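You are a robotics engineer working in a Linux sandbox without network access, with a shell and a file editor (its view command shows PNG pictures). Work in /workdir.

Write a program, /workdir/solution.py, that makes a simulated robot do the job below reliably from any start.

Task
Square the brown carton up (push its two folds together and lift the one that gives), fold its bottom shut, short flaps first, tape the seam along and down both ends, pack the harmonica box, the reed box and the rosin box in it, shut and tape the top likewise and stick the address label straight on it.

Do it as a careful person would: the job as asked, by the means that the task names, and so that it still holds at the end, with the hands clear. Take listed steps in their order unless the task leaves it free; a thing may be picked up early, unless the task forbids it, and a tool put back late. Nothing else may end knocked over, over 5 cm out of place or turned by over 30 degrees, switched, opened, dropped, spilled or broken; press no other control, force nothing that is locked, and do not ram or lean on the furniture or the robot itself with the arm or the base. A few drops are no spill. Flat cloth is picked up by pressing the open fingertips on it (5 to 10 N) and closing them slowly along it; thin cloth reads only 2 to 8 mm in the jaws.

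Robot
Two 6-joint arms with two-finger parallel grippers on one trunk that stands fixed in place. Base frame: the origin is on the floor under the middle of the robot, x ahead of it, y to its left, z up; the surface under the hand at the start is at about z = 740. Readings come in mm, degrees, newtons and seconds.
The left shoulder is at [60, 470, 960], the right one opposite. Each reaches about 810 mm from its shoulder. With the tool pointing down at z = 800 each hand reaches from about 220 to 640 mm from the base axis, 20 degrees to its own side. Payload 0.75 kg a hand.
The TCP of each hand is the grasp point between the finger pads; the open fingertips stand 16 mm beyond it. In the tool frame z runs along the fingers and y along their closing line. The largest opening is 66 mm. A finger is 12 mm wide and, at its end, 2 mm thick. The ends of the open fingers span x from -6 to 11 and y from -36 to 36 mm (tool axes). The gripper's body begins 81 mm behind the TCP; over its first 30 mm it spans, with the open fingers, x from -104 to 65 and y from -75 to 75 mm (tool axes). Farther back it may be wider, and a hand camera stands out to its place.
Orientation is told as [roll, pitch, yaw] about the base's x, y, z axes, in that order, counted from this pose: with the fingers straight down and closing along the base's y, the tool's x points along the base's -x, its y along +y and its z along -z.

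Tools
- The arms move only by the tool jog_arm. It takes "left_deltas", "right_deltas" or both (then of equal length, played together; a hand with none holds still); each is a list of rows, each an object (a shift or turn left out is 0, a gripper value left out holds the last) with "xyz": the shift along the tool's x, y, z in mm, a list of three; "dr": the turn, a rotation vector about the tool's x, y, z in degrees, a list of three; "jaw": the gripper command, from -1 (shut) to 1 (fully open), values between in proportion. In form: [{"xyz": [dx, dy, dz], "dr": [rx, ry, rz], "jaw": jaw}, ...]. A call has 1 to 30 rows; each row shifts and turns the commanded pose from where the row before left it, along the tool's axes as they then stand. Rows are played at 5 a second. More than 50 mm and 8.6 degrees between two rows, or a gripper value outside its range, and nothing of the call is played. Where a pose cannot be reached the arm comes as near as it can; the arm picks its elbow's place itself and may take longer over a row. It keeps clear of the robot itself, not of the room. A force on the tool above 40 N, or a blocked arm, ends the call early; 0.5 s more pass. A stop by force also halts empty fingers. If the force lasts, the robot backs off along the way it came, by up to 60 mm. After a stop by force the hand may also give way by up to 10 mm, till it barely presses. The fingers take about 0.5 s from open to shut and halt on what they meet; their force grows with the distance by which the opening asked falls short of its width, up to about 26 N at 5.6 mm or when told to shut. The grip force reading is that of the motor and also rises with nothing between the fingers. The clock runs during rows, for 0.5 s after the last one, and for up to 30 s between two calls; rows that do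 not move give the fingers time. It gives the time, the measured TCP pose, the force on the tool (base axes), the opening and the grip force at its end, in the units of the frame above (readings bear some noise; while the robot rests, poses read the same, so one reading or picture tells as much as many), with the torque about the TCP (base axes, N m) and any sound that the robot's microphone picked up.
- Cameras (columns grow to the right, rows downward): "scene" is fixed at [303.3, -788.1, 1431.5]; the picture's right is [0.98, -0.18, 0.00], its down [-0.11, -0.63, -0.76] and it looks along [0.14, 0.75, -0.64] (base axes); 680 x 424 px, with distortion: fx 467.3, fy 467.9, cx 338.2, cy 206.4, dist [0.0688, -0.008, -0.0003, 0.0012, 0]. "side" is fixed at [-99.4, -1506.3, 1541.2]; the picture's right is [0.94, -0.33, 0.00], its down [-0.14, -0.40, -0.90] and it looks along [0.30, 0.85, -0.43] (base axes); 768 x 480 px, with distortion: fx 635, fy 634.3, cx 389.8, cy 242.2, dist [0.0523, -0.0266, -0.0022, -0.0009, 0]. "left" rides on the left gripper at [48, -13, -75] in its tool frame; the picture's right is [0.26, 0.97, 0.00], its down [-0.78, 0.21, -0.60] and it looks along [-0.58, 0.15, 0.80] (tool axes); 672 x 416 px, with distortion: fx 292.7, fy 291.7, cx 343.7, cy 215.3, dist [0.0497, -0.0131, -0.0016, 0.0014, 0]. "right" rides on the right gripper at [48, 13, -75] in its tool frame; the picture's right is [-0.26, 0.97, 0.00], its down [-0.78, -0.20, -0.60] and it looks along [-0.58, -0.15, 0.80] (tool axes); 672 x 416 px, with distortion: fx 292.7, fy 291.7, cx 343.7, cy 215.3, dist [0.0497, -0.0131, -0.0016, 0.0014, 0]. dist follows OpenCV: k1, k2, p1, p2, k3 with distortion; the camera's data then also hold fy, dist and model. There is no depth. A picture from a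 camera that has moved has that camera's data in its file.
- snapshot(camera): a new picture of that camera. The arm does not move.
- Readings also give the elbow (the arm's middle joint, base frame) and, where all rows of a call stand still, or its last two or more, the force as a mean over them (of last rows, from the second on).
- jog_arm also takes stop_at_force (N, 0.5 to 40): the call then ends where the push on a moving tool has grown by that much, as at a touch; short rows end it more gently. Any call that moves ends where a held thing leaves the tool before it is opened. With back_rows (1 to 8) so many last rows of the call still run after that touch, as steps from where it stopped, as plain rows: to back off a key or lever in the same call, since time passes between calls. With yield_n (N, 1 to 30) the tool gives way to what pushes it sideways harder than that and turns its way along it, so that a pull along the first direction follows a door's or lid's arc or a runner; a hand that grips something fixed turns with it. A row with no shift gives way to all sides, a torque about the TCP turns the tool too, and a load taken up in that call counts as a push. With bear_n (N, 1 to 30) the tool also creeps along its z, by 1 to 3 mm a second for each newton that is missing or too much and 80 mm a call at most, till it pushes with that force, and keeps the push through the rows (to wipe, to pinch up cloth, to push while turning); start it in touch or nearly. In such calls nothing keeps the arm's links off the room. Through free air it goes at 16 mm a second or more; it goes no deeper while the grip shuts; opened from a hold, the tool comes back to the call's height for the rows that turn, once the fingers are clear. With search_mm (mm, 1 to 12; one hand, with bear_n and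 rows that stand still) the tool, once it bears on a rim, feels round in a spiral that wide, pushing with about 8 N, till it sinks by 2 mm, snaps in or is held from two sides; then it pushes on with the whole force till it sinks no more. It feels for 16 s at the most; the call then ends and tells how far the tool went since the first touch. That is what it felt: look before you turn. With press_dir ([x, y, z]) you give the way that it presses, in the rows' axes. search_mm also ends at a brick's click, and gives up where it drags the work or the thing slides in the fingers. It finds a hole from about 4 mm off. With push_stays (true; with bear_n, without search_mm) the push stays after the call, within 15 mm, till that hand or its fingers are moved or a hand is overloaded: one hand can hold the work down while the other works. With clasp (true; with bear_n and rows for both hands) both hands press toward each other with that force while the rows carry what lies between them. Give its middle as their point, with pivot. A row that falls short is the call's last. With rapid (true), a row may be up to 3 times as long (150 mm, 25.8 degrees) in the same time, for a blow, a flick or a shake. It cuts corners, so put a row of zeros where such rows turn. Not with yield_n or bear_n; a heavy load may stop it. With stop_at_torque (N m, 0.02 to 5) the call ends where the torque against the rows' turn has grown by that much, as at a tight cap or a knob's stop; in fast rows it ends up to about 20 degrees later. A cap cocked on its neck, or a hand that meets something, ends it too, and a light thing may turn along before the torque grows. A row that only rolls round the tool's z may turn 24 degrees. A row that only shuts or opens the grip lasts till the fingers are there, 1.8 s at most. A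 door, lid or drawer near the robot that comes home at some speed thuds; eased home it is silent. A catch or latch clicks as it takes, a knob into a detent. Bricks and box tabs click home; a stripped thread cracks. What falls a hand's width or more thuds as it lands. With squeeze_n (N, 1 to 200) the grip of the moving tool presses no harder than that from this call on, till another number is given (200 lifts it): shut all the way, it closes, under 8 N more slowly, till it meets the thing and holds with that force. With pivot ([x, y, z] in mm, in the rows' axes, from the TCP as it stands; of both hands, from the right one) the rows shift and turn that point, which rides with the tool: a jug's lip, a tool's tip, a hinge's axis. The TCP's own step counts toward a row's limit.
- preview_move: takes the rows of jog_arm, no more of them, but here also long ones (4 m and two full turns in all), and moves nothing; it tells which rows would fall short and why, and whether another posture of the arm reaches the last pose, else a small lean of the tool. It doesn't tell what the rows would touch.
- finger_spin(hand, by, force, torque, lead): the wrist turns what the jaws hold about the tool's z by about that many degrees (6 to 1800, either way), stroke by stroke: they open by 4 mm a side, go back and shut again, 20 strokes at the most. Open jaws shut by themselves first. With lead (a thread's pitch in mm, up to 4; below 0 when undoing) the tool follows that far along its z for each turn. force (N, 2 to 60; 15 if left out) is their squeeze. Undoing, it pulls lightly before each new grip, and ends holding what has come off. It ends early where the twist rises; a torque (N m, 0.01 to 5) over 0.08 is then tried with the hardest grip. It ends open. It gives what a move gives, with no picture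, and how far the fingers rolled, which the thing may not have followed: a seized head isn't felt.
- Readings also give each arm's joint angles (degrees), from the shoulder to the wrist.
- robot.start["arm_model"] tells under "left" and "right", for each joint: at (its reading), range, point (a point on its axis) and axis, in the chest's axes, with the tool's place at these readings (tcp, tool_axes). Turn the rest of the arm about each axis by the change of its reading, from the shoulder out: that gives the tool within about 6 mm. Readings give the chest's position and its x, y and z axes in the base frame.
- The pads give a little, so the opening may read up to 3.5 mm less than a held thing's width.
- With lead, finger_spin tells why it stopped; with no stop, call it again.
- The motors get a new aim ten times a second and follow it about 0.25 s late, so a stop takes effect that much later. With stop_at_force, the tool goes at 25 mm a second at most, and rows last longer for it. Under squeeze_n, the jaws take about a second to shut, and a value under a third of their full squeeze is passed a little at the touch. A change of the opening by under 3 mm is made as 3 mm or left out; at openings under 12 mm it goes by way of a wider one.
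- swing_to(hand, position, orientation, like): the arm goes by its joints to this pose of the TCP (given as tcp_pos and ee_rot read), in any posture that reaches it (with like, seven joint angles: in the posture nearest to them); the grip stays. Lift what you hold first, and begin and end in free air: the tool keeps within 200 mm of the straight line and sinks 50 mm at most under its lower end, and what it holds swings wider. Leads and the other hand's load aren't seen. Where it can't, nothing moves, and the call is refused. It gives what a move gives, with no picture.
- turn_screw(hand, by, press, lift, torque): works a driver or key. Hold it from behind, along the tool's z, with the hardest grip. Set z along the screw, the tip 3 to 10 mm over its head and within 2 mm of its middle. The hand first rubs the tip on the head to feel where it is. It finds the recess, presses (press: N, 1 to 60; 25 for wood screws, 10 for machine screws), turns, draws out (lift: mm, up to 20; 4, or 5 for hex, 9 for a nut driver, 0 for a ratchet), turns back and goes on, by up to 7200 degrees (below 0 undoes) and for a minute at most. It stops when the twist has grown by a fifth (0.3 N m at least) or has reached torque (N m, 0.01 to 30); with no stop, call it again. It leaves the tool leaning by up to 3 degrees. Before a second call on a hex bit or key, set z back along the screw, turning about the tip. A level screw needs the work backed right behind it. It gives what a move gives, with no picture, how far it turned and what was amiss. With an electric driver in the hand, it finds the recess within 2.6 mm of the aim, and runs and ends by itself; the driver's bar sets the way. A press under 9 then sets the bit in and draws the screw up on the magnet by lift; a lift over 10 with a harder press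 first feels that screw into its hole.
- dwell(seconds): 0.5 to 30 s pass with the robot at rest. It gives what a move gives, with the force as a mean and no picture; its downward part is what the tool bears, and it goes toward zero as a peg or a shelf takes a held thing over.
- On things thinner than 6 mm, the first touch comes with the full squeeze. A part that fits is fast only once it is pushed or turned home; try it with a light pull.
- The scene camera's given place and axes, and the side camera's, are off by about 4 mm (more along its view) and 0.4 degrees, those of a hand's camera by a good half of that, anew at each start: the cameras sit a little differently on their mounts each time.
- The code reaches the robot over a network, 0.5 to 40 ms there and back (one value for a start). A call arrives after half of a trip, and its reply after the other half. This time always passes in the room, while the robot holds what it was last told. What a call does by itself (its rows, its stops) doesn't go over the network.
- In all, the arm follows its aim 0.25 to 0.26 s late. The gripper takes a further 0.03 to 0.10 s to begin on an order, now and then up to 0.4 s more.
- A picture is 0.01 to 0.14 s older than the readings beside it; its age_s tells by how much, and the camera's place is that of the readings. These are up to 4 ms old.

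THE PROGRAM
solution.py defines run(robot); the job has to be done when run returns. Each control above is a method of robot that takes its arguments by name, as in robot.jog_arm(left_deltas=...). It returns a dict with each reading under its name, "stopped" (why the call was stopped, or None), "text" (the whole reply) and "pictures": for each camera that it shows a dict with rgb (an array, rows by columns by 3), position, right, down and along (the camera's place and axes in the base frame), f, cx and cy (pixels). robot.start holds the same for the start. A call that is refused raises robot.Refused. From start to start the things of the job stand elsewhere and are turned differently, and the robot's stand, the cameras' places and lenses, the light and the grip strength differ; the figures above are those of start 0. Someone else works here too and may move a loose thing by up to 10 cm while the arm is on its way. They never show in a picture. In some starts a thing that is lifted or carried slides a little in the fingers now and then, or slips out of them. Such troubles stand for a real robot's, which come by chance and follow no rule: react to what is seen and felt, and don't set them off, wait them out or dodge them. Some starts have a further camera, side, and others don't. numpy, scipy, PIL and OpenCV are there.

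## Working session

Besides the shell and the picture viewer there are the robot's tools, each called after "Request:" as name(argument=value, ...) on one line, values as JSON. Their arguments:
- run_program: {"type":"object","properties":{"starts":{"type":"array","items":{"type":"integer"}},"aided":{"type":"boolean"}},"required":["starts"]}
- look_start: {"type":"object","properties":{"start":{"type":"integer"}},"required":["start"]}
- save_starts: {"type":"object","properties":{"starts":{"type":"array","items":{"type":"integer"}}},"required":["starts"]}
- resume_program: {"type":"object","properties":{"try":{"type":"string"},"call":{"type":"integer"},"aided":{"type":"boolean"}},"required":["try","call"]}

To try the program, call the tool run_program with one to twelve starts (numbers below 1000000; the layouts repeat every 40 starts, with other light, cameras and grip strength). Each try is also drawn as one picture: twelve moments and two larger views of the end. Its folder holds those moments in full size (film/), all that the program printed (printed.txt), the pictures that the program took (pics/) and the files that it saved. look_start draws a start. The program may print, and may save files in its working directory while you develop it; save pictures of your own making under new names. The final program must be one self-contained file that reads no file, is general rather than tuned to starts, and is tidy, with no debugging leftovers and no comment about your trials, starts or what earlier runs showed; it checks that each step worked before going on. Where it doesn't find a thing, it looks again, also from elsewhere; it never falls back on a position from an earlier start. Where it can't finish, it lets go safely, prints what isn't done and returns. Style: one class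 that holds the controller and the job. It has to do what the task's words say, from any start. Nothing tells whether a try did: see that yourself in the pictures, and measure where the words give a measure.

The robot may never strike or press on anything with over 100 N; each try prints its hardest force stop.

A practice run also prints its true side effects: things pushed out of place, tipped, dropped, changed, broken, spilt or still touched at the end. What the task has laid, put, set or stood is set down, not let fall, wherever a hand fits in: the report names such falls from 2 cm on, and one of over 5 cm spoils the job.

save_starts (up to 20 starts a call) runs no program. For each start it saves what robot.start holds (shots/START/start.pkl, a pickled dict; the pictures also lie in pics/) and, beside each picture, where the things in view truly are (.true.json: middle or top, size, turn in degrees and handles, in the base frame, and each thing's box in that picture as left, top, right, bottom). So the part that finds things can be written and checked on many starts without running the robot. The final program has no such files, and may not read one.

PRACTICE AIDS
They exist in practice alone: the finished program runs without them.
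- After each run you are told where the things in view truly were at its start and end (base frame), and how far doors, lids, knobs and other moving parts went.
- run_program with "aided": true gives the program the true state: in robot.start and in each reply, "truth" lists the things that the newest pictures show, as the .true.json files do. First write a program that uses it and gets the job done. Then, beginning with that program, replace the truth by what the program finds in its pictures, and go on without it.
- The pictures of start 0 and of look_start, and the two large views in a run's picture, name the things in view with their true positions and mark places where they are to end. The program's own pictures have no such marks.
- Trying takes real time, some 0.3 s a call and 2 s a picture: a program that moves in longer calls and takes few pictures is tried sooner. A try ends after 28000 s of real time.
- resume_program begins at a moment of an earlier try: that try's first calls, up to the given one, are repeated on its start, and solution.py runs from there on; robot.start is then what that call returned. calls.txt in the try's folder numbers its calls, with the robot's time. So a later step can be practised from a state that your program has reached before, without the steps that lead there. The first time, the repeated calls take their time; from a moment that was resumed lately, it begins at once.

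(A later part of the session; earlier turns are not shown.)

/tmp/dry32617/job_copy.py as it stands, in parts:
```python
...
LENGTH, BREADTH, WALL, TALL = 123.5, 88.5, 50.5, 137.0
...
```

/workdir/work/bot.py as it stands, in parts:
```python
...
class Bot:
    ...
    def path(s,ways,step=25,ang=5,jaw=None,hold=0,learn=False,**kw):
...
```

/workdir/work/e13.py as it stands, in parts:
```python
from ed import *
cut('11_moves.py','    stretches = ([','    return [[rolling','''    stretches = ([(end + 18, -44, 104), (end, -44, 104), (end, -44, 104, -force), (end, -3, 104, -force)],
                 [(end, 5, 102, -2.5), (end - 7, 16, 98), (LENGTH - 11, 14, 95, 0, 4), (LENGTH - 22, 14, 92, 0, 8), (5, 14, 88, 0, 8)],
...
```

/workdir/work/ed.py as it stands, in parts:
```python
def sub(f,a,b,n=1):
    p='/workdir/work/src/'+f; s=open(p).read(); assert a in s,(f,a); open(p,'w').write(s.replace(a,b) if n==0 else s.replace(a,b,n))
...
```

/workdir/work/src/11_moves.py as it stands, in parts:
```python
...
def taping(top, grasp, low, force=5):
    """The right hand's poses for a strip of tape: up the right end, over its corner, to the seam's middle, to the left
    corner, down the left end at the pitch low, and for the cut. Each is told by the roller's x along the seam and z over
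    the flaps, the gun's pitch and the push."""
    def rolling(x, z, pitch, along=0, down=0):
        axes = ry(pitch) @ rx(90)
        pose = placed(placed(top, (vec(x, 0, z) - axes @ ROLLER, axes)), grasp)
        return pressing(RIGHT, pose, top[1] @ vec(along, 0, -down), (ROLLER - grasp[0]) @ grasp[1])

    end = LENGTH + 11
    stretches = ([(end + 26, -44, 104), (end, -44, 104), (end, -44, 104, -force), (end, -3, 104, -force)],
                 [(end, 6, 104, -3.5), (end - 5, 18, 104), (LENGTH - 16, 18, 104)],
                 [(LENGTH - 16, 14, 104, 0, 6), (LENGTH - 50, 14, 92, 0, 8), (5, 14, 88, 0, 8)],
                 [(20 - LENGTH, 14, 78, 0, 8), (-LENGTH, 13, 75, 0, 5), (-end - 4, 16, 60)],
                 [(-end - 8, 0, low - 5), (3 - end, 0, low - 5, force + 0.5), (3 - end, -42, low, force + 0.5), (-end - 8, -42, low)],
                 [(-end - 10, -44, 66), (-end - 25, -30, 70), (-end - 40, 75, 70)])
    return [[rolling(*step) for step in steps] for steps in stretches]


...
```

```bash
cd /workdir; cat work/src/70_tape.py; cat work/src/90_job.py
```

```text
    # ---- Taping

    def take_gun(self, grasp):
        """Takes the gun, which lies on its side, by its handle."""
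        self.handled, gun = "gun", self.things["gun"].frame
        self.grip({RIGHT: OPENING})
        self.ready_one(RIGHT, lambda: [shifted(placed(gun, grasp), up * UP) for up in (80, 0)], ignore=("gun",), gap=50)
        self.go(RIGHT, shifted(placed(self.confirm("gun", RIGHT), grasp), 35 * UP))
        gun = self.confirm("gun", RIGHT)
        tool = placed(gun, grasp)
        self.grip({RIGHT: 50})
        self.go(RIGHT, tool, step=8)
        self.settle({RIGHT: tool})
        self.grip({RIGHT: 0}, squeeze_n=200)
        self.take(RIGHT, "gun", 23, seen_from(gun, self.pose(RIGHT)), GUN, 4.5)
        self.go(RIGHT, shifted(tool, 30 * UP), shifted(tool, 110 * UP), step=8)
        self.show("lifted", ("scene",))

    def put_back(self, hand, place=None):
        """Lays what a hand holds where it was taken from, or at place; or as near to this as it can."""
        def way(x, about):
            frame = placed(shifted(place or self.things[self.holds[hand]].frame, (x, 0, 0)), level(0, 0, 0, about))
            return [shifted(frame, up * UP) for up in (90, 45, 0)]

        def reached(route):
            return self.best_score(hand, lambda: [placed(pose, self.grasp[hand]) for pose in route[:2]]) > 0

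        route = next(filter(reached, itertools.starmap(way, itertools.product((0, 12, -12, 30, 60), (0, 8, -8)))), way(0, 0))
        self.ready_one(hand, lambda: [placed(pose, self.grasp[hand]) for pose in route[:2]])
        self.set_down(hand, route, min(self.gap(hand) + 28, OPENING))

    def move_gun(self, place):
        self.take_gun(self.moving_grasp(self.things["gun"].frame, place) or MOVING_GRASPS[0])
        self.put_back(RIGHT, place)
        self.confirm("gun", RIGHT)

    def steady(self, top):
        """Presses the shut left fingertips on the far flap, so that the carton stays in place. Gives the pose above that spot."""
        def way(*hold):
            return [placed(top, tip_at((-10, 60 + height / 2, 2 + height), lean(*hold))) for height in (40, 0)]

        self.grip({LEFT: 0})
        (above, on), _ = self.ready_one(LEFT, way, itertools.product((-45, -60, -75), (50, 60), (0, 180)), ignore=("carton",))
        self.go(LEFT, on, pressing(LEFT, on, -15 * UP), step=6)
        return above

    def plan_strip(self, top, grasp, force):
        """The stretches of a strip with the lowest pitch that the arm can follow: the fingers hold the gun best so."""
        for low in range(14, 33, 2):
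            stretches = taping(top, grasp, low, force)
            found = self.chain({RIGHT: sum(stretches, [])}, self.aimed, 20, 5)
            if found and all(q[2] > 20 and self.clearance(RIGHT, q, ("carton",), fingers=False) > 6 for q in found[0][RIGHT]):
                self.note("low", low)
                return stretches
        raise RuntimeError("the gun doesn't reach along the seam")

    def roll(self, *poses):
        """Takes the gun along poses, and tells whether tape was heard to unwind."""
        before = len(self.heard)
        self.go(RIGHT, *poses, step=5, hold=1)
        self.note("heard", self.heard[before:])
        return "rip" in self.heard[before:]

    def tape(self):
        """Holds the flaps shut with the left hand, and tapes up the right end, along the seam and down the left end."""
        top = self.hold_shut()
        self.take_gun(TAPING_GRASP)
        score, path = self.rate(RIGHT, sum(taping(top, self.grasp[RIGHT], 30), []), ("carton",))
        self.note("taping score", score)
        if score < 0:
            raise RuntimeError("the gun doesn't reach along the seam")
        self.travel(RIGHT, path[0])
        for force in (5, 6.5, 8):
            # The gun's weight swivels it between the pads, by four fifths of what the pictures make of it.
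            grasp = between(self.grasp[RIGHT], self.in_hand(RIGHT, (5, 1, 5, 1, 6, 1)), 6)[4]
            top = self.glance("carton")
            up, over, first, second, down, cut = self.plan_strip(top, grasp, force)
            self.go(RIGHT, up[0])
            self.settle({RIGHT: up[0]})
            if self.roll(*up[1:]):
                self.show("on"); self.roller(top, grasp)
                break
            self.note("NO RIP")
            self.go(RIGHT, shifted(up[3], 30 * top[1][:, 0]), up[0], step=8)
        else:
            raise RuntimeError("the tape doesn't stick")
        self.heard = []
        self.roll(*over)
        self.show("over"); self.roller(top, grasp)
        self.roll(*first)
        self.show("half"); self.roller(top, grasp)
        self.go(LEFT, shifted(self.pose(LEFT), 15 * UP), placed(top, tip_at((-130, 30, 60), lean(-10, 45, 0))), step=10)
        above = self.steady(top)
        self.roll(*second)
        whole = "snap" not in self.heard
        for deeper in (0, 5):
            self.go(RIGHT, down[0], step=8)
            sticks = self.roll(*[shifted(pose, deeper * top[1][:, 0]) for pose in down[1:3]])
            self.show("second"); self.roller(top, grasp)
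            self.go(RIGHT, down[3], step=6)
            if sticks:
                break
            self.note("NO RIP LEFT")
        self.go(RIGHT, *cut, step=10)
        self.go(LEFT, above, step=10)
        self.put_back(RIGHT)
        self.review()
        self.check_tape()
        if not whole:
            raise RuntimeError("the strip isn't whole")

    def check_tape(self):
        """Looks along the seam from both ends. Raises unless the flaps are shut and the tape runs down both ends."""
        carton = self.things["carton"]
        if min(carton.extras) < 75:
            raise RuntimeError("the flaps have sprung open")
        for hand in HANDS:
            end, azimuth = SIDE[hand], yaw_of(carton.frame) + 90 + 90 * SIDE[hand]
            view = self.look(hand, carton.frame[0] + carton.frame[1] @ (end * 70, 0, 0),
                             [(azimuth + by, tilt, 300) for by in (0, -25, 25, -45, 45) for tilt in (40, 55)])
            for xs, zs in ((np.arange(10, 115, 5), (2,)), ((LENGTH,), np.arange(-32, -7, 4))):
                on, beside = (self.brownness(view, carried(carton.frame, lattice(end * vec(*xs), ys, zs))) for ys in ((-8, 8), (-55, 55)))
                self.note("tape", hand, np.percentile(on, (20, 50)) * 100, np.percentile(beside, (50, 90)) * 100)
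                if np.percentile(on, 20) < np.median(beside) + 0.025:
                    raise RuntimeError(f"the tape is missing at the {hand} end")

    def brownness(self, view, balls):
        """How deep the colour is at these points: the tape's is deeper than the card's."""
        colours = sample(view.balanced, project(view, self.eye(view), balls[:, :3])[None])[0]
        return 1 - colours[:, 2] / (colours[:, 0] + 0.01)

    # ---- The job

    def next_step(self):
        """What is to be done next as the things were last seen: its name, a method and its arguments. None when all is done."""
        carton = self.things["carton"]
        if self.lies_flat():
            flat = self.squaring_place()
            if flat is None or self.gun_room(TAPING_GRASP) < 1:
                return "move the gun aside", self.move_gun_aside
            zones = self.zones(flat)
            for name in ITEMS:
                if room_between(footprint(self.things[name], self.things[name].frame), zones) < 0:
                    return f"put the {name} aside", self.park, name, zones
            if flat is not carton.frame:
                return "slide the flat carton clear", self.slide_flat, flat
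        if self.lies_flat() or carton.shape is tube_shape and carton.extras[0] < 80:
            return "square the carton", self.square_up
        if carton.shape is tube_shape:
            return "stand the carton up", self.stand_up
        end = "top" if carton.shape is upright_shape else "bottom"
        if f"tape the {end}" not in self.done:
            return self.closing_step(end)
        if end == "bottom":
            return "turn the carton over", self.turn_over
        for hand in HANDS:
            if self.holds[hand] == "label":
                return "lay the label on", self.stick_label, hand
        if "lay the label on" not in self.done:
            return "take the label", self.take_label
        if "press the label down" not in self.done:
            return "press the label down", self.press_label
        if any(apart(self.things["gun"].frame, self.home) > (20, 12)):
            return "put the gun back", self.move_gun, self.home
        return None

    def closing_step(self, end):
        """The next step with the carton standing and this end of it up."""
        carton = self.things["carton"]
        near, right, far, left = carton.extras
        aim, place, leeway = "taping", self.taping_place(), (25, 6)
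        if min(near, far) < 22:
            aim, place, leeway = "folding", self.packing_place() if end == "top" else self.folding_place(), (35, 9)
        if any(apart(carton.frame, place) > leeway) and min(near, far) < 75:
            return f"move the carton for {aim} its {end}", self.tow, place
        for name in ITEMS:
            if end == "top" and f"pack the {name}" not in self.done:
                return f"pack the {name}", self.pack, name
        if min(right, left) < 75:
            return f"fold the short {end} flaps", self.fold_short
        for name, side, angle in (("far", 1, far), ("near", -1, near)):
            if angle < 22:
                return f"fold the {name} {end} flap", self.fold_long, side
        if self.gun_room(TAPING_GRASP) < 0.5:
            return "move the gun aside", self.move_gun_aside
        return f"tape the {end}", self.tape

    def work(self):
        """Takes step after step. After one has failed it lets go, looks afresh and goes on from what it sees."""
        tried, step = [], ("look the table over", self.survey)
        while step:
            name, method, *arguments = step
            if tried.count(name) == (12 if method == self.recover else 4):
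                raise RuntimeError(f"it didn't manage to {name}")
            tried.append(name)
            self.stage(name)
            try:
                method(*arguments)
                self.done.add(name)
                step = self.next_step()
            except RuntimeError as trouble:
                print(f"Couldn't {name}: {trouble}.")
                self.note("TROUBLE", trouble)
                step = ("recover", self.recover) if self.home else step

    def recover(self):
        """Lets go, and looks for the carton and for the thing that was being handled."""
        self.let_go()
        self.review()
        name, carton = self.handled, self.things["carton"]
        if name == "gun":
            self.locate(name, hands=(RIGHT,))
        elif name and not (carton.shape is upright_shape and max(carton.extras) < 20 and self.is_packed(name)):
            self.locate(name, *[small_box(name, self.things[name].frame, height) for height in ITEMS[name][::-1]], hands=(LEFT,))
        self.handled = None

    def let_go(self):
        """Takes the hands off the work, and puts back the gun or the box that they hold."""
        for hand in HANDS[::-1]:
            name, pose = self.holds[hand], self.pose(hand)
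            if name and name != "label":
                self.grip({hand: 0})
                if self.gap(hand) < 12:
                    under = placed(pose, seen_from(self.grasp[hand], ORIGIN))
                    self.register(name, moved(self.things[name], level(*under[0][:2], self.things[name].frame[0][2], yaw_of(under))))
                    self.unload(hand)
            if not self.holds[hand] and self.gap(hand) < 56:
                self.grip({hand: self.gap(hand) + 10}, squeeze_n=200)
            for away in (shifted(backed(pose, 40), 30 * UP), shifted(pose, 40 * UP), backed(pose, 30)):
                if self.chain({hand: [away]}, self.aimed, 8, 5):
                    self.go(hand, away, step=8)
                    break
        for hand in HANDS:
            if self.holds[hand] not in (None, "label"):
                self.put_back(hand)

    def finish(self):
        """Does the job and takes the hands away. Where it can't finish, it lets go and tells what isn't done."""
        try:
            self.work()
        except RuntimeError as trouble:
            print(f"Giving up, as {trouble}. Not done: {', '.join(step for step in JOB if step not in self.done)}.")
            with contextlib.suppress(RuntimeError):
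                self.let_go()
        for hand in HANDS:
            with contextlib.suppress(RuntimeError):
                self.travel(hand, REST)


def run(robot):
    Packer(robot).finish()
```

```bash
cd /workdir; cat > /tmp/e.py <<'E'
import sys; sys.path.insert(0,'work')
from ed import *
sub('11_moves','''    stretches = ([(end + 26, -44, 104), (end, -44, 104), (end, -44, 104, -force), (end, -3, 104, -force)],
                 [(end, 6, 104, -3.5), (end - 5, 18, 104), (LENGTH - 16, 18, 104)],
                 [(LENGTH - 16, 14, 104, 0, 6), (LENGTH - 50, 14, 92, 0, 8), (5, 14, 88, 0, 8)],
                 [(20 - LENGTH, 14, 78, 0, 8), (-LENGTH, 13, 75, 0, 5), (-end - 4, 16, 60)],''','''    stretches = ([(end + 24, -44, 97), (end, -44, 97), (end, -44, 97, -force), (end, -3, 97, -force)],
                 [(end, 7, 97, -4), (end - 5, 18, 97), (LENGTH - 16, 18, 97)],
                 [(LENGTH - 16, 14, 97, 0, 4.5), (LENGTH - 50, 14, 91, 0, 6.5), (5, 14, 87, 0, 7)],
                 [(20 - LENGTH, 14, 78, 0, 7), (-LENGTH, 13, 75, 0, 5), (-end - 4, 16, 60)],''')
E
cat work/ed.py; python3 /tmp/e.py; cat work/dev.py | head -120; cat work/dryall; cat work/src/40_plan.py
```

```text
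def sub(f,a,b,n=1):
    p='/workdir/work/src/'+f; s=open(p).read(); assert a in s,(f,a); open(p,'w').write(s.replace(a,b) if n==0 else s.replace(a,b,n))
def cut(f,a,b,new=''):
    """replaces from a up to (not including) b"""
    p='/workdir/work/src/'+f; s=open(p).read(); i=s.index(a); j=s.index(b,i) if b else len(s); open(p,'w').write(s[:i]+new+s[j:])
import sys,os,pickle,time,traceback,glob
sys.path.insert(0,'/workdir/work')
os.system('cat %s/*.py > job_copy.py'%os.environ.get('SRC','/workdir/work/src')); sys.path.insert(0,os.getcwd())
from job_copy import *
import job_copy
np.set_printoptions(suppress=True,linewidth=200,precision=1)
LOG=open('log.txt','w')
def log(*a): print(*a,file=LOG,flush=True)
def fr(p): return '(%.0f,%.0f,%.0f)'%(*p[0][:2],yaw_of(p)) if p else 'NONE'
TN={'gun':'blue tape gun','label':'address label','carton':'brown carton','label on top':'address label'}
def true_frame(T,name,like):
    """true frame and extras of a thing, given the truth and the thing as believed"""
    t=T.get(TN.get(name,name))
    if not t: return None
    c=vec(*t['centre']); near=lambda yaw,per:yaw_of(like.frame)+wrap(yaw-yaw_of(like.frame),per); z=like.frame[0][2]
    if name=='gun': return level(*c[:2],z,t['yaw']),()
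    if name.startswith('label'): return level(*c[:2],z,near(t['yaw']+90,180)),()
    if name in ITEMS: return level(*c[:2],z,near(t['yaw'],180)),like.extras
    now=lambda k:T.get(k,{}).get('now',np.nan)
    if like.shape is flat_shape: return level(*(c+rz(t['yaw'])@vec(85,0,0))[:2],z,t['yaw']),()
    if like.shape is tube_shape: return level(*(c+rz(t['yaw'])@vec(85,0,0))[:2],z,t['yaw']),(np.nanmax([now('left wall'),now('right wall'),-1]),)
    yaw=near(t['yaw'],180); ax=rz(yaw); s=1 if (like.frame[0]-c)@ax[:,1]>0 else -1
    end='top' if like.shape is upright_shape else 'bottom'
    ab=('front','back')[::s]; lw=T.get('left wall') or T.get('left %s flap'%end); rw=T.get('right wall') or T.get('right %s flap'%end)
    lr=('left','right')
    if lw and (vec(*lw['centre'])-c)@ax[:,0]>0 or rw and (vec(*rw['centre'])-c)@ax[:,0]<0: lr=lr[::-1]
    return level(*(c+s*86.7*ax[:,1])[:2],z,yaw),tuple(now('%s %s flap'%(k,end)) for k in (ab[0],lr[1],ab[1],lr[0]))
class Dev(Packer):
    fix=True   # replace bad perception by the truth
    stop_at=None; quiet=False
    def __init__(s,robot,state=None):
        s.n=0; s.truth={}; s.k=0; s.ncase=0
        if state:
            super().__init__(FakeRobot(1)); s.robot=robot
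            if not state.startswith('/'):
                r,n=state.split('/'); state=glob.glob(f'/workdir/runs/{r}*/{n}.pkl')[0]
            s.__dict__.update(pickle.load(open(state,'rb'))); s.resumed=True
        else: super().__init__(robot); s.resumed=False
    def survey(s):
        if s.resumed: return
        t0=time.time(); super().survey(); log('SURVEY t=%.0f'%s.last['clock'],'edge',s.edge,s.end,'off',s.offset['left'],s.offset['right'],'real %.0f'%(time.time()-t0))
        for n,t in s.things.items(): s.compare('survey',n,t)
    def compare(s,tag,name,t):
        tf=true_frame(s.truth,name,t)
        if not tf: log('   ',tag,name,fr(t.frame),t.extras,'a%.2f'%t.agreement,'no truth'); return False
        e=vec(*(t.frame[0]-tf[0][0])[:2],wrap(yaw_of(t.frame)-yaw_of(tf[0]))); ee=t.extras-vec(*tf[1]); tr=s.truth[TN.get(name,name)]
        bad=np.abs(e).max()>7 or len(ee) and np.nanmax(np.abs(np.append(ee,0)))>9
        log('   ',tag,name,t.shape.__name__[:6] if name=='carton' else '',fr(tf[0]),vec(*tf[1]) if name=='carton' else '','err',e,ee.round() if name=='carton' else '','a%.2f'%t.agreement,'tilt',tr['tilt'],'BAD' if bad else '')
        if bad and s.fix: t.frame=tf[0]; t.extras=np.where(np.isnan(vec(*tf[1])),t.extras,vec(*tf[1]))
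        return bad
    def save(s,name):
        d={k:v for k,v in s.__dict__.items() if k not in('robot','debug')}; d['last']={k:v for k,v in s.last.items() if k not in('pictures','truth')}
        pickle.dump(d,open(name+'.pkl','wb'))
    def stage(s,name):
        s.k+=1; s.save('s%d'%s.k); log('== s%d #%d t=%.0f %s %s'%(s.k,s.n,s.last['clock'],time.strftime('%H:%M'),name))
        if s.stop_at and s.stop_at in name: raise SystemExit
    def call(s,name,**k):
        s.n+=1; r=super().call(name,**k)
        if r.get('stopped'): log('  STOP #%d'%s.n,r['stopped'][:160])
        for ln in r.get('text','').splitlines():
            if 'heard' in ln.lower() and ('snap' in ln or 'rip' not in ln): log('  SOUND #%d'%s.n,ln[:200])
        if name=='snapshot': s.truth.update({t['name'].replace('brown carton ',''):t for t in r.get('truth',[])})
        return r
    def snap(s,camera):
        v=super().snap(camera); v.n=s.n; v.sum=int(v.rgb.sum()); return v
    def identify(s,guesses,views,*a,**k):
        s.ncase+=1
        case=dict(guesses=[{**vars(g),'shape':g.shape.__name__} for g in guesses],views=s.dump_views(views),cal=s.cal(),truth=s.truth,name=s.seeking)
        pickle.dump(case,open('case%03d.pkl'%s.ncase,'wb'))
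        r=super().identify(guesses,views,*a,**k); tag='case%d/%d'%(s.ncase,len(views))
        if r is None:
            log('   ',tag,s.seeking,'NOT FOUND')
            if s.fix:
                g=guesses[0]; r=thing(g.shape,g.colour,g.frame,g.extras); s.compare('guess',s.seeking,r)
        else: s.compare(tag,s.seeking,r)
        return r
    def locate(s,name,*a,**k): s.seeking=name; s.truth={}; return super().locate(name,*a,**k)
    def glance(s,name,*a,**k): s.seeking=name; s.truth={}; return super().glance(name,*a,**k)
    def in_hand(s,hand,spread):
        s.truth={}; s.ncase+=1; name=s.holds[hand]; snaps=[]; snap=s.snap
        s.snap=lambda c:(snaps.append(snap(c)),snaps[-1])[1]
        try: g=super().in_hand(hand,spread)
        finally:
            del s.snap; t=s.truth.get(TN[name],{}); nominal=placed(s.pose(hand),seen_from(s.grasp[hand],ORIGIN))
            pickle.dump(dict(guesses=[dict(shape=s.things[name].shape.__name__,colour=s.things[name].colour,frame=nominal,extras=())],views=s.dump_views(snaps),cal=s.cal(),truth=s.truth,name=name,pose=s.pose(hand),spread=spread),open('case%03d.pkl'%s.ncase,'wb'))
        f=placed(s.pose(hand),seen_from(g,ORIGIN)); d=seen_from(nominal,f)
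        log('    case%d in_hand'%s.ncase,name,'shift',d[0],'turn',turn_between(np.eye(3),d[1]),'fit',f[0],'tilt %.1f'%np.degrees(np.arccos(f[1][2,2])),'pitch %.1f'%np.degrees(np.arcsin(-f[1][2,0])),'truth',{k:v for k,v in t.items() if k in('centre','yaw','tilt')})
        return g
    def dump_views(s,views): return [{k:v for k,v in vars(v).items() if k in('camera','told','distortion','focal','centre','read','n','sum')} for v in views]
    def cal(s): return {k:getattr(s,k) for k in('offset','shift','skew','grey')}
    def note(s,*a): log('  ',*a)
    def say(s,tag='',hs=HANDS):
        log(tag,'#%d'%s.n,*['%s p%s e%s F%s g%.1f'%(h[0].upper(),s.pose(h)[0].round().astype(int),s.miss(h).round().astype(int),np.round(s.last[h+'_force']).astype(int),s.gap(h)) for h in hs])
    def show(s,tag='',cams=('scene',),hs=HANDS):
        s.truth={}
        for c in cams: s.call('snapshot',camera=c if c in s.skew else 'scene')
        s.say(tag,hs); T=s.truth; c=T.get('brown carton',{})
        log('     carton',c.get('centre'),c.get('yaw'),c.get('tilt'),' '.join('%s=%d'%(''.join(w[0] for w in k.split()),t['now']) for k,t in sorted(T.items()) if 'now' in t and t['now'] and k!='back wall'),
            *[(k[:5],t['centre'],t['yaw'],t['tilt']) for k,t in T.items() if k.endswith(s.holds[LEFT] or '#') or k.endswith(s.holds[RIGHT] or '#')])
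    def roller(s,top,grasp):
        p,R=s.pose(RIGHT); r=p+R@((ROLLER-grasp[0])@grasp[1]); log('     roller',(r-top[0])@top[1],'heard',len(s.heard),set(s.heard))
    def go_on(s):
        try: s.finish(); log('FINISHED t=%.0f'%s.last['clock'],'not done:',[j for j in JOB if j not in s.done])
        except SystemExit: log('STOPPED')
        except Exception: log('FAILED',traceback.format_exc()[-900:])
        s.show('end',('scene','side'))
class FakeRobot:
    Refused=KeyError
    def __init__(s,i=1): s.start=pickle.load(open(f'/workdir/shots/{i}/start.pkl','rb'))
def why(b,hand,poses,ignore=('carton',),other=None,gap=None,absent=()):
    out=[]
    if not all(inverse(hand,p) for p in poses): return 'unreach %s'%[(i,round(np.linalg.norm(p[0]-HAND*p[1][:,2]-SHOULDER[hand]))) for i,p in enumerate(poses) if not inverse(hand,p)]
    for first in inverse(hand,poses[0]):
        f=b.chain({hand:poses[1:]},{hand:first},60,15)
        if not f: out.append('jump'); continue
        P=np.array(f[0][hand]); names=list(b.room)
        cl={n:min(b.clearance(hand,q,[m for m in names if m!=n],None,False,gap) for q in P) for n in names if n not in ignore}
        cl['self']=min(b.clearance(hand,q,names,None,False,gap) for q in P)-.01
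        if other is not None: cl['other']=min(b.clearance(hand,q,names,other,False,gap) for q in P)
        n=min(cl,key=cl.get)
#!/bin/bash
cd /workdir/work; export OMP_NUM_THREADS=1 OPENBLAS_NUM_THREADS=1
(python3 dry.py "list(${1:-range(40)})[::2]" > /tmp/d1.txt 2>&1 & python3 dry.py "list(${1:-range(40)})[1::2]" > /tmp/d2.txt 2>&1; wait)
cat /tmp/d1.txt /tmp/d2.txt | grep " OK " | awk '{printf "%s(%s) ",$1,$NF}'; echo; cat /tmp/d1.txt /tmp/d2.txt | grep -v "^Couldn\| OK \|^$" | cut -c1-220

    # ---- Making room

    def spot(self, wish, reaches, overhang):
        """The carton's place near wish that is on the table, clear of the feeder and within reaches of the two shoulders."""
        rim = rim_of(LENGTH, BREADTH, (20, 75))

        def merit(by):
            balls = carried(shifted(wish, by), rim)
            rooms = (balls[:, 0].min() - max(self.edge - overhang, 205),
                     room_between(balls, self.room["label"] + self.room["clutter"]) - 20,
                     *[reach - np.linalg.norm((wish[0] + by - SHOULDER[hand])[:2]) for hand, reach in zip(HANDS, reaches)])
            return -np.sum(np.minimum(rooms, 0) ** 2) - 0.5 * np.linalg.norm(by)

        return shifted(wish, max((vec(x, y, 0) for x in range(-48, 90, 4) for y in range(-40, 72, 4)), key=merit))

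    def folding_place(self):
        return self.spot(level(378, -135, TABLE, -50), (684, 500), 35)

    def taping_place(self):
        return self.spot(level(398, -135, TABLE, -38), (700, 510), 35)

    def packing_place(self):
        return self.spot(level(335, -35, TABLE, -85), (568, 580), 15)

    def squaring_room(self, flat):
        """How well the flat carton can be squared where flat puts it, with the small boxes out of the way; under 0 it can't."""
        checks = {"ignore": ("carton", "table", *ITEMS), "absent": ITEMS}
        fold = placed(flat, LEFT_FOLD)
        sweep = np.vstack([carried(fold, lattice(np.linspace(-137, 137, 7), np.linspace(-330, 20, 9), (75,), 0)),
                           carried(flat, rim_of(205, 137, (8,)))])
        room = min(room_between(sweep, self.obstacles(*checks["ignore"])), 28 - abs(wrap(yaw_of(flat) + 90)),
                   carried(flat, lattice((-215, 215), (-30,), (0,)))[:, 0].min() - self.edge)
        tube = placed(level(0, -235, BREADTH, -90), (ORIGIN[0], rx(90)))
        for hand, way, options in ((RIGHT, poking, [()]), (LEFT, stopping, [(90,), (-90,)]), (RIGHT, forking, [(90,), (-90,)]),
                                   (LEFT, lambda *hold: [on_tube(tube, *hold)], TUBE_HOLDS)):
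            if room >= 0:
                room = min(room, self.best_score(hand, lambda *option: [placed(fold, pose) for pose in way(*option)], options,
                                                 gap=OPENING * (way is forking), **checks))
        return room

    def squaring_place(self):
        """The flat carton's place if it can be squared there, else a near one at which it can, or None."""
        flat = self.things["carton"].frame
        if self.squaring_room(flat) > 0.5:
            return flat
        places = sorted(itertools.product(range(345, 461, 12), range(-310, -110, 12), (yaw_of(flat), *range(-106, -73, 8))),
                        key=lambda p: math.hypot(p[0] - 390, p[1] + 250, 2 * (p[2] + 90)) + 90 * (p[2] != yaw_of(flat)))
        best = 1.5, None
        for x, y, yaw in places:
            best = max(best, (self.squaring_room(level(x, y, TABLE, yaw)), level(x, y, TABLE, yaw)), key=lambda entry: entry[0])
            if best[0] > 5:
                break
        return best[1]

    def lies_flat(self):
        carton = self.things["carton"]
        return carton.shape is flat_shape or carton.shape is tube_shape and carton.extras[0] < 20

    def gun_room(self, grasp, frame=None):
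        tool = placed(frame or self.things["gun"].frame, grasp)
        return self.best_score(RIGHT, lambda: [shifted(tool, 80 * UP), tool], ignore=("gun",), gap=50)

    def moving_grasp(self, *frames):
        """A grasp with which the gun can be taken or laid at all of frames, or None."""
        return next((grasp for least in (3, 0) for grasp in MOVING_GRASPS
                     if all(self.gun_room(grasp, frame) > least for frame in frames)), None)

    def move_gun_aside(self):
        """Lays the gun where it can be taken for taping and leaves room to square the carton."""
        gun = self.things["gun"]
        for x, y in sorted(itertools.product(range(-30, 121, 30), range(0, -181, -30)), key=lambda by: math.hypot(*by)):
            aside = level(*gun.frame[0] + (x, y, 0), min(yaw_of(gun.frame), 15))
            self.register("gun", moved(gun, aside))
            fits = (room_between(carried(aside, GUN), self.room["clutter"]) > 10 and self.gun_room(TAPING_GRASP) > 5
                    and self.moving_grasp(gun.frame, aside) and (not self.lies_flat() or self.squaring_place()))
            self.register("gun", gun)
            if fits:
                return self.move_gun(aside)
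        raise RuntimeError("there is no other place for the gun")

    def zones(self, flat):
        """The parts of the table that the work needs, if the carton is squared where flat puts it."""
        return (blocks(flat, ((-80, 0, 0), (590, 300, 100))) + blocks(self.things["carton"].frame, ((0, 0, 0), (440, 300, 100)))
                + blocks(self.folding_place(), ((0, 0, 0), (340, 260, 100))) + blocks(self.packing_place(), ((-60, 0, 0), (470, 260, 100))))

    def park(self, name, zones):
        """Sets a small box down on the table at the left, outside zones."""
        known = self.things[name]

        def free(frame):
            box, with_fingers = footprint(known, frame), footprint(known, frame, 22)
            return (box[:, 0].min() > self.edge + 5 and box[:, 1].max() < self.end - 5 and room_between(box, zones) > 10
                    and room_between(with_fingers, self.obstacles("table", name)) > 16)

        spots = sorted(itertools.product(range(260, 580, 10), range(160, 440, 10), (0, 90)),
                       key=lambda p: math.hypot(p[0] - 290, 3 * (p[1] - 280)) + p[2])
        frames = (level(x, y, known.frame[0][2], yaw) for x, y, yaw in spots)
        spot = next(filter(free, frames), None)
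        if spot is None:
            raise RuntimeError(f"there is no room for the {name}")
        self.carry(name, [[placed(spot, level(0, 0, up, about)) for up in (60, 0)] for about in (0, 180)])

    def slide_flat(self, goal):
        """Slides the flat carton to goal. If it has to be turned, this is done on the way where there is most room."""
        start = self.things["carton"].frame
        rim, obstacles = rim_of(205, 137, (8,)), self.obstacles("carton", "table", "shelf")
        spots = rim_of(180, 112, (10,))[:, :3]

        def merit(via):
            turning = between((via, start[1]), (via, goal[1]), 7)
            frames = between(start, turning[0], 4)[1:] + turning + between(turning[-1], goal, 4)
            balls = np.vstack([carried(frame, rim) for frame in frames])
            reach = max(np.linalg.norm((frame[0] + spots @ frame[1].T - SHOULDER[LEFT])[:, :2], axis=1).min() for frame in turning)
            room = min(room_between(balls, obstacles), balls[:, 0].min() - 170, 2 * (615 - reach), 12)
            return room - 0.03 * (2 * np.linalg.norm(via - start[0]) + np.linalg.norm(via - goal[0]))

        if apart(start, goal)[1] > 1:
            via = max((start[0] + (x, y, 0) for x in range(-120, 121, 15) for y in range(-90, 151, 15)), key=merit)
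            if np.linalg.norm(via - start[0]) > 10:
                self.drag("carton", (via, start[1]), [10 * UP])
            for turned in between((via, start[1]), (via, goal[1]), math.ceil(apart(start, goal)[1] / 32) + 1)[1:]:
                self.drag("carton", turned, spots[::3], HANDS)
        flat = self.things["carton"].frame
        if self.squaring_room(flat) < 2:
            self.drag("carton", (goal[0], flat[1]), [10 * UP])

    def dragging(self, hand, start, goal, spot, tilt, roll):
        """A hand's poses for dragging a thing from start to goal by a spot on it. Two hands take opposite spots."""
        tool = lean(heading(start[0] - SHOULDER[hand]), tilt, roll)
        poses = [tip_at(frame[0] + frame[1] @ (spot * (SIDE[hand], SIDE[hand], 1)), tool) for frame in between(start, goal, 4)]
        return [shifted(poses[0], 60 * UP), *poses, shifted(poses[-1], 60 * UP)]

    def drag_alone(self, name, goal, spots):
        """Drags a thing to goal by the first of spots that one of the hands can follow. Tells whether one can."""
        start = self.things[name].frame
        for holds, spot, hand in itertools.product((drag_holds(0, 13), drag_holds(20)), spots, HANDS[::-1]):
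            if self.best_score(hand, lambda *hold: self.dragging(hand, start, goal, spot, *hold), holds, ignore=(name,)) > 0:
                self.clear_for(hand)
                self.drag(name, goal, [spot], (hand,), holds)
                return True
        return False

    def drag(self, name, goal, spots, hands=(RIGHT,), holds=drag_holds(0, 13)):
        """Slides a thing to goal with the shut fingertips of one hand or both pressed on it, and looks where it has got to."""
        known = self.things[name]
        self.grip({hand: 0 for hand in hands})
        ways, _ = self.ready(lambda hand, *option: self.dragging(hand, known.frame, goal, *option), {hand: holds for hand in hands},
                             [(spot,) for spot in spots], ignore=(name,))
        self.confirm(name)
        self.follow(part(ways, 1, 2), step=8)
        pressed = {hand: [pressing(hand, pose, -5 * UP) for pose in ways[hand][1:-1]] for hand in hands}
        self.follow(pressed, step=7, hold=1)
        self.settle({hand: (vec(*ways[hand][-2][0][:2], self.goal(hand)[0][2]), None) for hand in hands}, 3, (1, 1, 0))
        self.show("dragged")
        self.follow(part(ways, -2), step=10)
        self.locate(name, moved(known, goal), known, hands=HANDS if name == "carton" else hands)Traceback (most recent call last):
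  File "/tmp/e.py", line 3, in <module>
    sub('11_moves','''    stretches = ([(end + 26, -44, 104), (end, -44, 104), (end, -44, 104, -force), (end, -3, 104, -force)],
    ~~~^^^^^^^^^^^^^^^^^^^^^^^^^^^^^^^^^^^^^^^^^^^^^^^^^^^^^^^^^^^^^^^^^^^^^^^^^^^^^^^^^^^^^^^^^^^^^^^^^^^^^^^^^^^^^^^^^^^^^^^^^
                     [(end, 6, 104, -3.5), (end - 5, 18, 104), (LENGTH - 16, 18, 104)],
                     ^^^^^^^^^^^^^^^^^^^^^^^^^^^^^^^^^^^^^^^^^^^^^^^^^^^^^^^^^^^^^^^^^^
    ...<3 lines>...
                     [(LENGTH - 16, 14, 97, 0, 4.5), (LENGTH - 50, 14, 91, 0, 6.5), (5, 14, 87, 0, 7)],
                     ^^^^^^^^^^^^^^^^^^^^^^^^^^^^^^^^^^^^^^^^^^^^^^^^^^^^^^^^^^^^^^^^^^^^^^^^^^^^^^^^^^
                     [(20 - LENGTH, 14, 78, 0, 7), (-LENGTH, 13, 75, 0, 5), (-end - 4, 16, 60)],''')
                     ^^^^^^^^^^^^^^^^^^^^^^^^^^^^^^^^^^^^^^^^^^^^^^^^^^^^^^^^^^^^^^^^^^^^^^^^^^^^^^^
  File "/workdir/work/ed.py", line 2, in sub
    p='/workdir/work/src/'+f; s=open(p).read(); assert a in s,(f,a); open(p,'w').write(s.replace(a,b) if n==0 else s.replace(a,b,n))
                                ~~~~^^^
FileNotFoundError: [Errno 2] No such file or directory: '/workdir/work/src/11_moves'
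```

```bash
cd /workdir; sed -i "s/sub('11_moves'/sub('11_moves.py'/" /tmp/e.py; python3 /tmp/e.py; cat work/src/80_label.py; cat work/src/55_clasp.py; cat work/dry.py; (time work/dryall "[1,35,37,14]") 2>&1 | tail -12
```

```text
    # ---- The label

    def label_sides(self, hand):
        """The long flaps on which the other hand can hold the label down when this one lays it there."""
        top = self.things["carton"].frame
        return [(side,) for side in (1, -1) if any(self.rate(OTHER[hand], pinning(label_place(top, hand, side), *hold), ("carton",))[0] > 5
                                                   for hold in PINNING_HOLDS)]

    def label_holds(self, *azimuths):
        """A hand, and the ways in which it can pinch the label at one of azimuths, peel it off and lay it on the carton."""
        label, top = self.things["label"].frame, self.things["carton"].frame
        for azimuth, hand in itertools.product(azimuths, HANDS):
            holds = [(pinch, tilt) for roll in (90, -90) for pinch in [(-46, 0, azimuth, roll)] for tilt in (65, 55)
                     if self.best_score(hand, lambda: peeling(label, pinch, tilt), ignore=("label",), gap=22) > 1
                     and self.best_score(hand, lambda side: laying(label_place(top, hand, side), pinch), self.label_sides(hand), ignore=("carton",)) > 3]
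            if holds:
                return hand, holds
        return None

    def clear_feeder(self):
        """Drags the shut carton to where it leaves a hand room in front of the feeder, if there is such a place."""
        carton = self.things["carton"]
        for by in sorted(itertools.product(range(-60, 121, 20), range(-160, 261, 20)), key=lambda by: math.hypot(*by)):
            goal = shifted(carton.frame, (*by, 0))
            rim = np.vstack([carried(frame, rim_of(LENGTH, BREADTH, (-50,))) for frame in between(carton.frame, goal, 5)[1:]])
            self.register("carton", moved(carton, shifted(goal, 8 * unit(self.things["label"].frame[0] - goal[0]))))
            fits = (rim[:, 0].min() > max(self.edge - 45, 195) and room_between(rim, self.obstacles("carton", "table")) > 8
                    and self.label_holds(0))
            self.register("carton", carton)
            if fits and self.drag_alone("carton", goal, [UP]):
                return

    def take_label(self):
        """Pinches the end of the label that overhangs the feeder, and peels it off."""
        label = self.locate("label").frame
        if not self.label_holds(0):
            self.clear_feeder()
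        hand, holds = self.label_holds(0, -15, 15, -30, 30) or (LEFT, [])
        self.clear_for(hand)
        self.grip({hand: 22})
        poses, (pinch, _) = self.ready_one(hand, lambda *hold: peeling(label, *hold), holds, ignore=("label",))
        self.confirm("label", hand)
        self.go(hand, poses[1], step=8)
        self.settle({hand: poses[1]})
        self.nudge(hand, poses[2][0] - poses[1][0], step=6)
        self.show("at label", (hand,))
        self.grip({hand: 0}, squeeze_n=200)
        self.go(hand, *poses[3:], step=6)
        self.holds[hand], self.grasp[hand] = "label", on_label(ORIGIN, pinch, 90)
        self.show("peeled", (hand, "scene"))

    def stick_label(self, hand):
        """Lays the label lengthwise on a long flap, and holds it there with the other hand while this one lets go."""
        top, pinch, helper = self.things["carton"].frame, pinch_of(self.grasp[hand]), OTHER[hand]
        self.nudge(hand, (top[0][2] + 130 - self.goal(hand)[0][2]) * UP)
        _, (side,) = self.ready_one(hand, lambda side: laying(label_place(top, hand, side), pinch), self.label_sides(hand), ignore=("carton",))
        azimuth = yaw_of(label_place(top, helper, side))
        self.look(helper, self.pose(hand)[0] + 60 * self.pose(hand)[1][:, 2],
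                  itertools.product((azimuth, azimuth + 45 * SIDE[hand]), (35, 48), (300, 380)))
        pinch = pinch_of(self.in_hand(hand, (6, 6, 8, 4, 10, 10)))
        self.note("pinch", vec(*pinch))
        place = label_place(self.confirm("carton"), hand, side)
        poses = laying(place, pinch)
        self.go(hand, poses[1])
        self.settle({hand: poses[1]})
        self.show("over", ("left", "scene", "right"))
        self.nudge(hand, poses[2][0] - poses[1][0], step=5)
        self.holds[hand] = None
        self.done.add("lay the label on")
        self.grip({helper: 0})
        (above, on), _ = self.ready_one(helper, lambda *hold: pinning(place, *hold), PINNING_HOLDS, ignore=("carton",))
        self.go(helper, on, pressing(helper, on, -6 * UP), step=6)
        self.show("pressed", ("left", "scene"))
        self.grip({hand: 10})
        self.go(hand, *poses[3:5], step=4)
        self.go(hand, poses[5])
        self.go(helper, above)
        self.show("let go", ("left", "scene"))

    def press_label(self):
        """Finds the label on the carton, and dabs it down from its middle outward with the nearer hand's open fingers."""
        top = self.things["carton"].frame
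        label = self.locate("label on top", *[thing(label_shape, "white", placed(top, level(0, y, 3, 0))) for y in (LABEL_PLACE, -LABEL_PLACE)]).frame
        del self.room["label on top"]
        self.note("LABEL", seen_from(top, label)[0], yaw_of(seen_from(top, label)))
        hand = LEFT if label[0][1] > 0 else RIGHT

        def dab(hold, x, height=0, force=0):
            return pressing(hand, placed(label, tip_at((x, 0, height), lean(*hold))), -force * UP)

        self.clear_for(hand)
        self.grip({hand: 44})
        _, hold = self.ready_one(hand, lambda *hold: [dab(hold, 0, 50), dab(hold, -50), dab(hold, 50)],
                                 itertools.product((0, 180), (0, 15, 30), (0, 180)), ignore=("carton",))
        for gap, xs in ((44, (0, -17, -34, -50, 17, 34, 50)), (6, (42, 8, -25, -46))):
            self.grip({hand: gap})
            for x in xs:
                self.go(hand, dab(hold, x, 14), step=12)
                self.go(hand, dab(hold, x), dab(hold, x, force=5), dab(hold, x), dab(hold, x, 14), step=6)
        self.go(hand, dab(hold, x, 60))
        self.show("dabbed", ("left", "scene"))

    # ---- Moving the whole carton

    def tow(self, place):
        """Slides the open carton to place, holding it by a long flap."""
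        carton = self.things["carton"]
        track = between(carton.frame, level(*place[0][:2], carton.frame[0][2], yaw_of(place)), 4)

        def way(side, *hold):
            steps = [(track[0], 45), *[(top, 0) for top in track], (track[-1], 45)]
            return [on_flap(top, side, carton.extras[1 + side], *hold, back) for top, back in steps]

        tilts = (85, 75, 62) if carton.extras[3] > 75 else (50, 40, 25)
        self.grip({LEFT: 36})
        poses, _ = self.ready_one(LEFT, way, itertools.product((-1, 1), tilts, (0, 180)), ignore=("carton",))
        self.confirm("carton")
        self.go(LEFT, poses[1], step=8)
        self.grip({LEFT: 0})
        self.check_grip(LEFT, "flap", 3)
        self.hope_for(frame=track[-1])
        self.go(LEFT, *poses[2:-1], step=8, angle=3, hold=1)
        self.settle({LEFT: poses[-2]}, axes=(1, 1, 0))
        self.show("towed")
        self.go(LEFT, poses[-2], hold=1)
        self.grip({LEFT: 36})
        self.go(LEFT, poses[-1], step=10)
        self.review()

    def turn_over(self):
        """Lifts the taped carton between the finger pads, rolls it over and sets it down at the packing place."""
        place = self.packing_place()
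        top = self.things["carton"].frame
        goal = level(max(place[0][0] + 15, self.edge + BREADTH + 5), -90, top[0][2], yaw_of(place))
        if any(apart(top, goal) > (50, 14)):
            self.drag("carton", goal, [vec(95, y, 1) for y in (45, -45)], HANDS)
        top = self.things["carton"].frame
        swing = turn_between(top[1], place[1])[2]
        first, last = top[0] - 72 * UP, place[0] + 72 * UP
        aloft = vec(*(first + last)[:2] / 2, TABLE + 240)
        steps = [(first + 15 * UP, 0, 25), (first, 0, 4), (first, 0, 0), (first + 90 * UP, 0, 0),
                 *[(aloft, over, 0) for over in np.linspace(0, 180, 9)], *[(last + up * UP, 180, 0) for up in (100, 15, -2)],
                 (last, 180, 6), (last + 15 * UP, 180, 25)]

        def clasp(hand, box, tilt, off):
            inward = vec(-SIDE[hand], 0, 0)
            pose = touching(-(LENGTH + off) * inward, lean(90 + 90 * SIDE[hand], tilt, 180), inward)
            return pressing(hand, placed(box, pose), (0 if off else 12) * box[1] @ inward)

        def way(hand, sense, skew):
            return [clasp(hand, (middle, top[1] @ rz(swing * over / 180) @ rx(sense * over + skew)), 90 - 12 * cos(over), off) for middle, over, off in steps]

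        self.grip({hand: OPENING for hand in HANDS})
        ways, _ = self.ready(way, {hand: [(0,), (18,), (-18,)] for hand in HANDS}, [(1,), (-1,)], ignore=("carton",))
        self.confirm("carton")
        self.follow(part(ways, 1, 3), step=6)
        self.hope_for(upright_shape, shifted(place, UPRIGHT * UP), (0,) * 4)
        self.show("clasp")
        self.follow(part(ways, 3, -2), step=9, angle=4)
        self.show("carried")
        self.follow(part(ways, -2), step=6)
        self.review()
import sys,os; os.makedirs('/tmp/dry%d'%os.getpid(),exist_ok=True); os.chdir('/tmp/dry%d'%os.getpid()); sys.path.insert(0,'/workdir/work')
from dev import *
L=pickle.load(open('/workdir/work/layouts.pkl','rb'))
def setup(i,cls=Dry):
    b=cls(FakeRobot(i)); b.notes=[]; l=L[i]; f='/workdir/work/surv_%d.pkl'%i
    if os.path.exists(f):
        d=pickle.load(open(f,'rb')); l={**l,**d['frames']}; b.edge=d['edge']; b.room['clutter']=d['room']['clutter']
    else:
        b.edge=min(l['edge'],295)-3; b.room['clutter']=block((b.edge+440+200,-280,880),(400,480,280))
    b.end=max(l['left'],385); b.home=l['gun']
    b.register('carton',thing(flat_shape,'brown',level(*l['carton'][0][:2],TABLE,yaw_of(l['carton']))))
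    b.register('gun',thing(gun_shape,'blue',l['gun'])); b.register('label',thing(label_shape,'white',l['label']))
    for n in ITEMS: b.register(n,small_box(n,l[n],ITEMS[n][2]))
    for h in HANDS: b.aimed[h]=REST.copy()
    b.call('x')
    return b
if __name__=='__main__':
  for i in eval(sys.argv[1]):
    t0=time.time(); b=setup(i)
    try: b.work(); r='OK'
    except Exception as e: r='FAIL at %s: %s'%(b.at,e)+('' if type(e) is Exception else traceback.format_exc()[-600:])
    sc=[int(n.split('score ')[1].split('.')[0]) for n in b.notes if 'score ' in n]
    print(i,r,'t=%.0f calls %d cpu %.0f'%(b.last['clock'],b.n,time.time()-t0),'min score',min(sc or [0]),flush=True)
    if len(sys.argv)>2: print('\n'.join(b.notes))
    elif r!='OK': print('\n'.join('     '+n[:230] for n in b.notes[-7:] if 'WHY' in n))
37(2) 
1 FAIL at tape the bottom: the gun doesn't reach along the seam t=449 calls 163 cpu 7 min score 0
35 FAIL at tape the bottom: the gun doesn't reach along the seam t=482 calls 179 cpu 9 min score 0
14 FAIL at take the label: there is no room or reach for the next move t=1178 calls 429 cpu 17 min score 2

real	0m26.461s
user	0m42.139s
sys	0m0.161s
```

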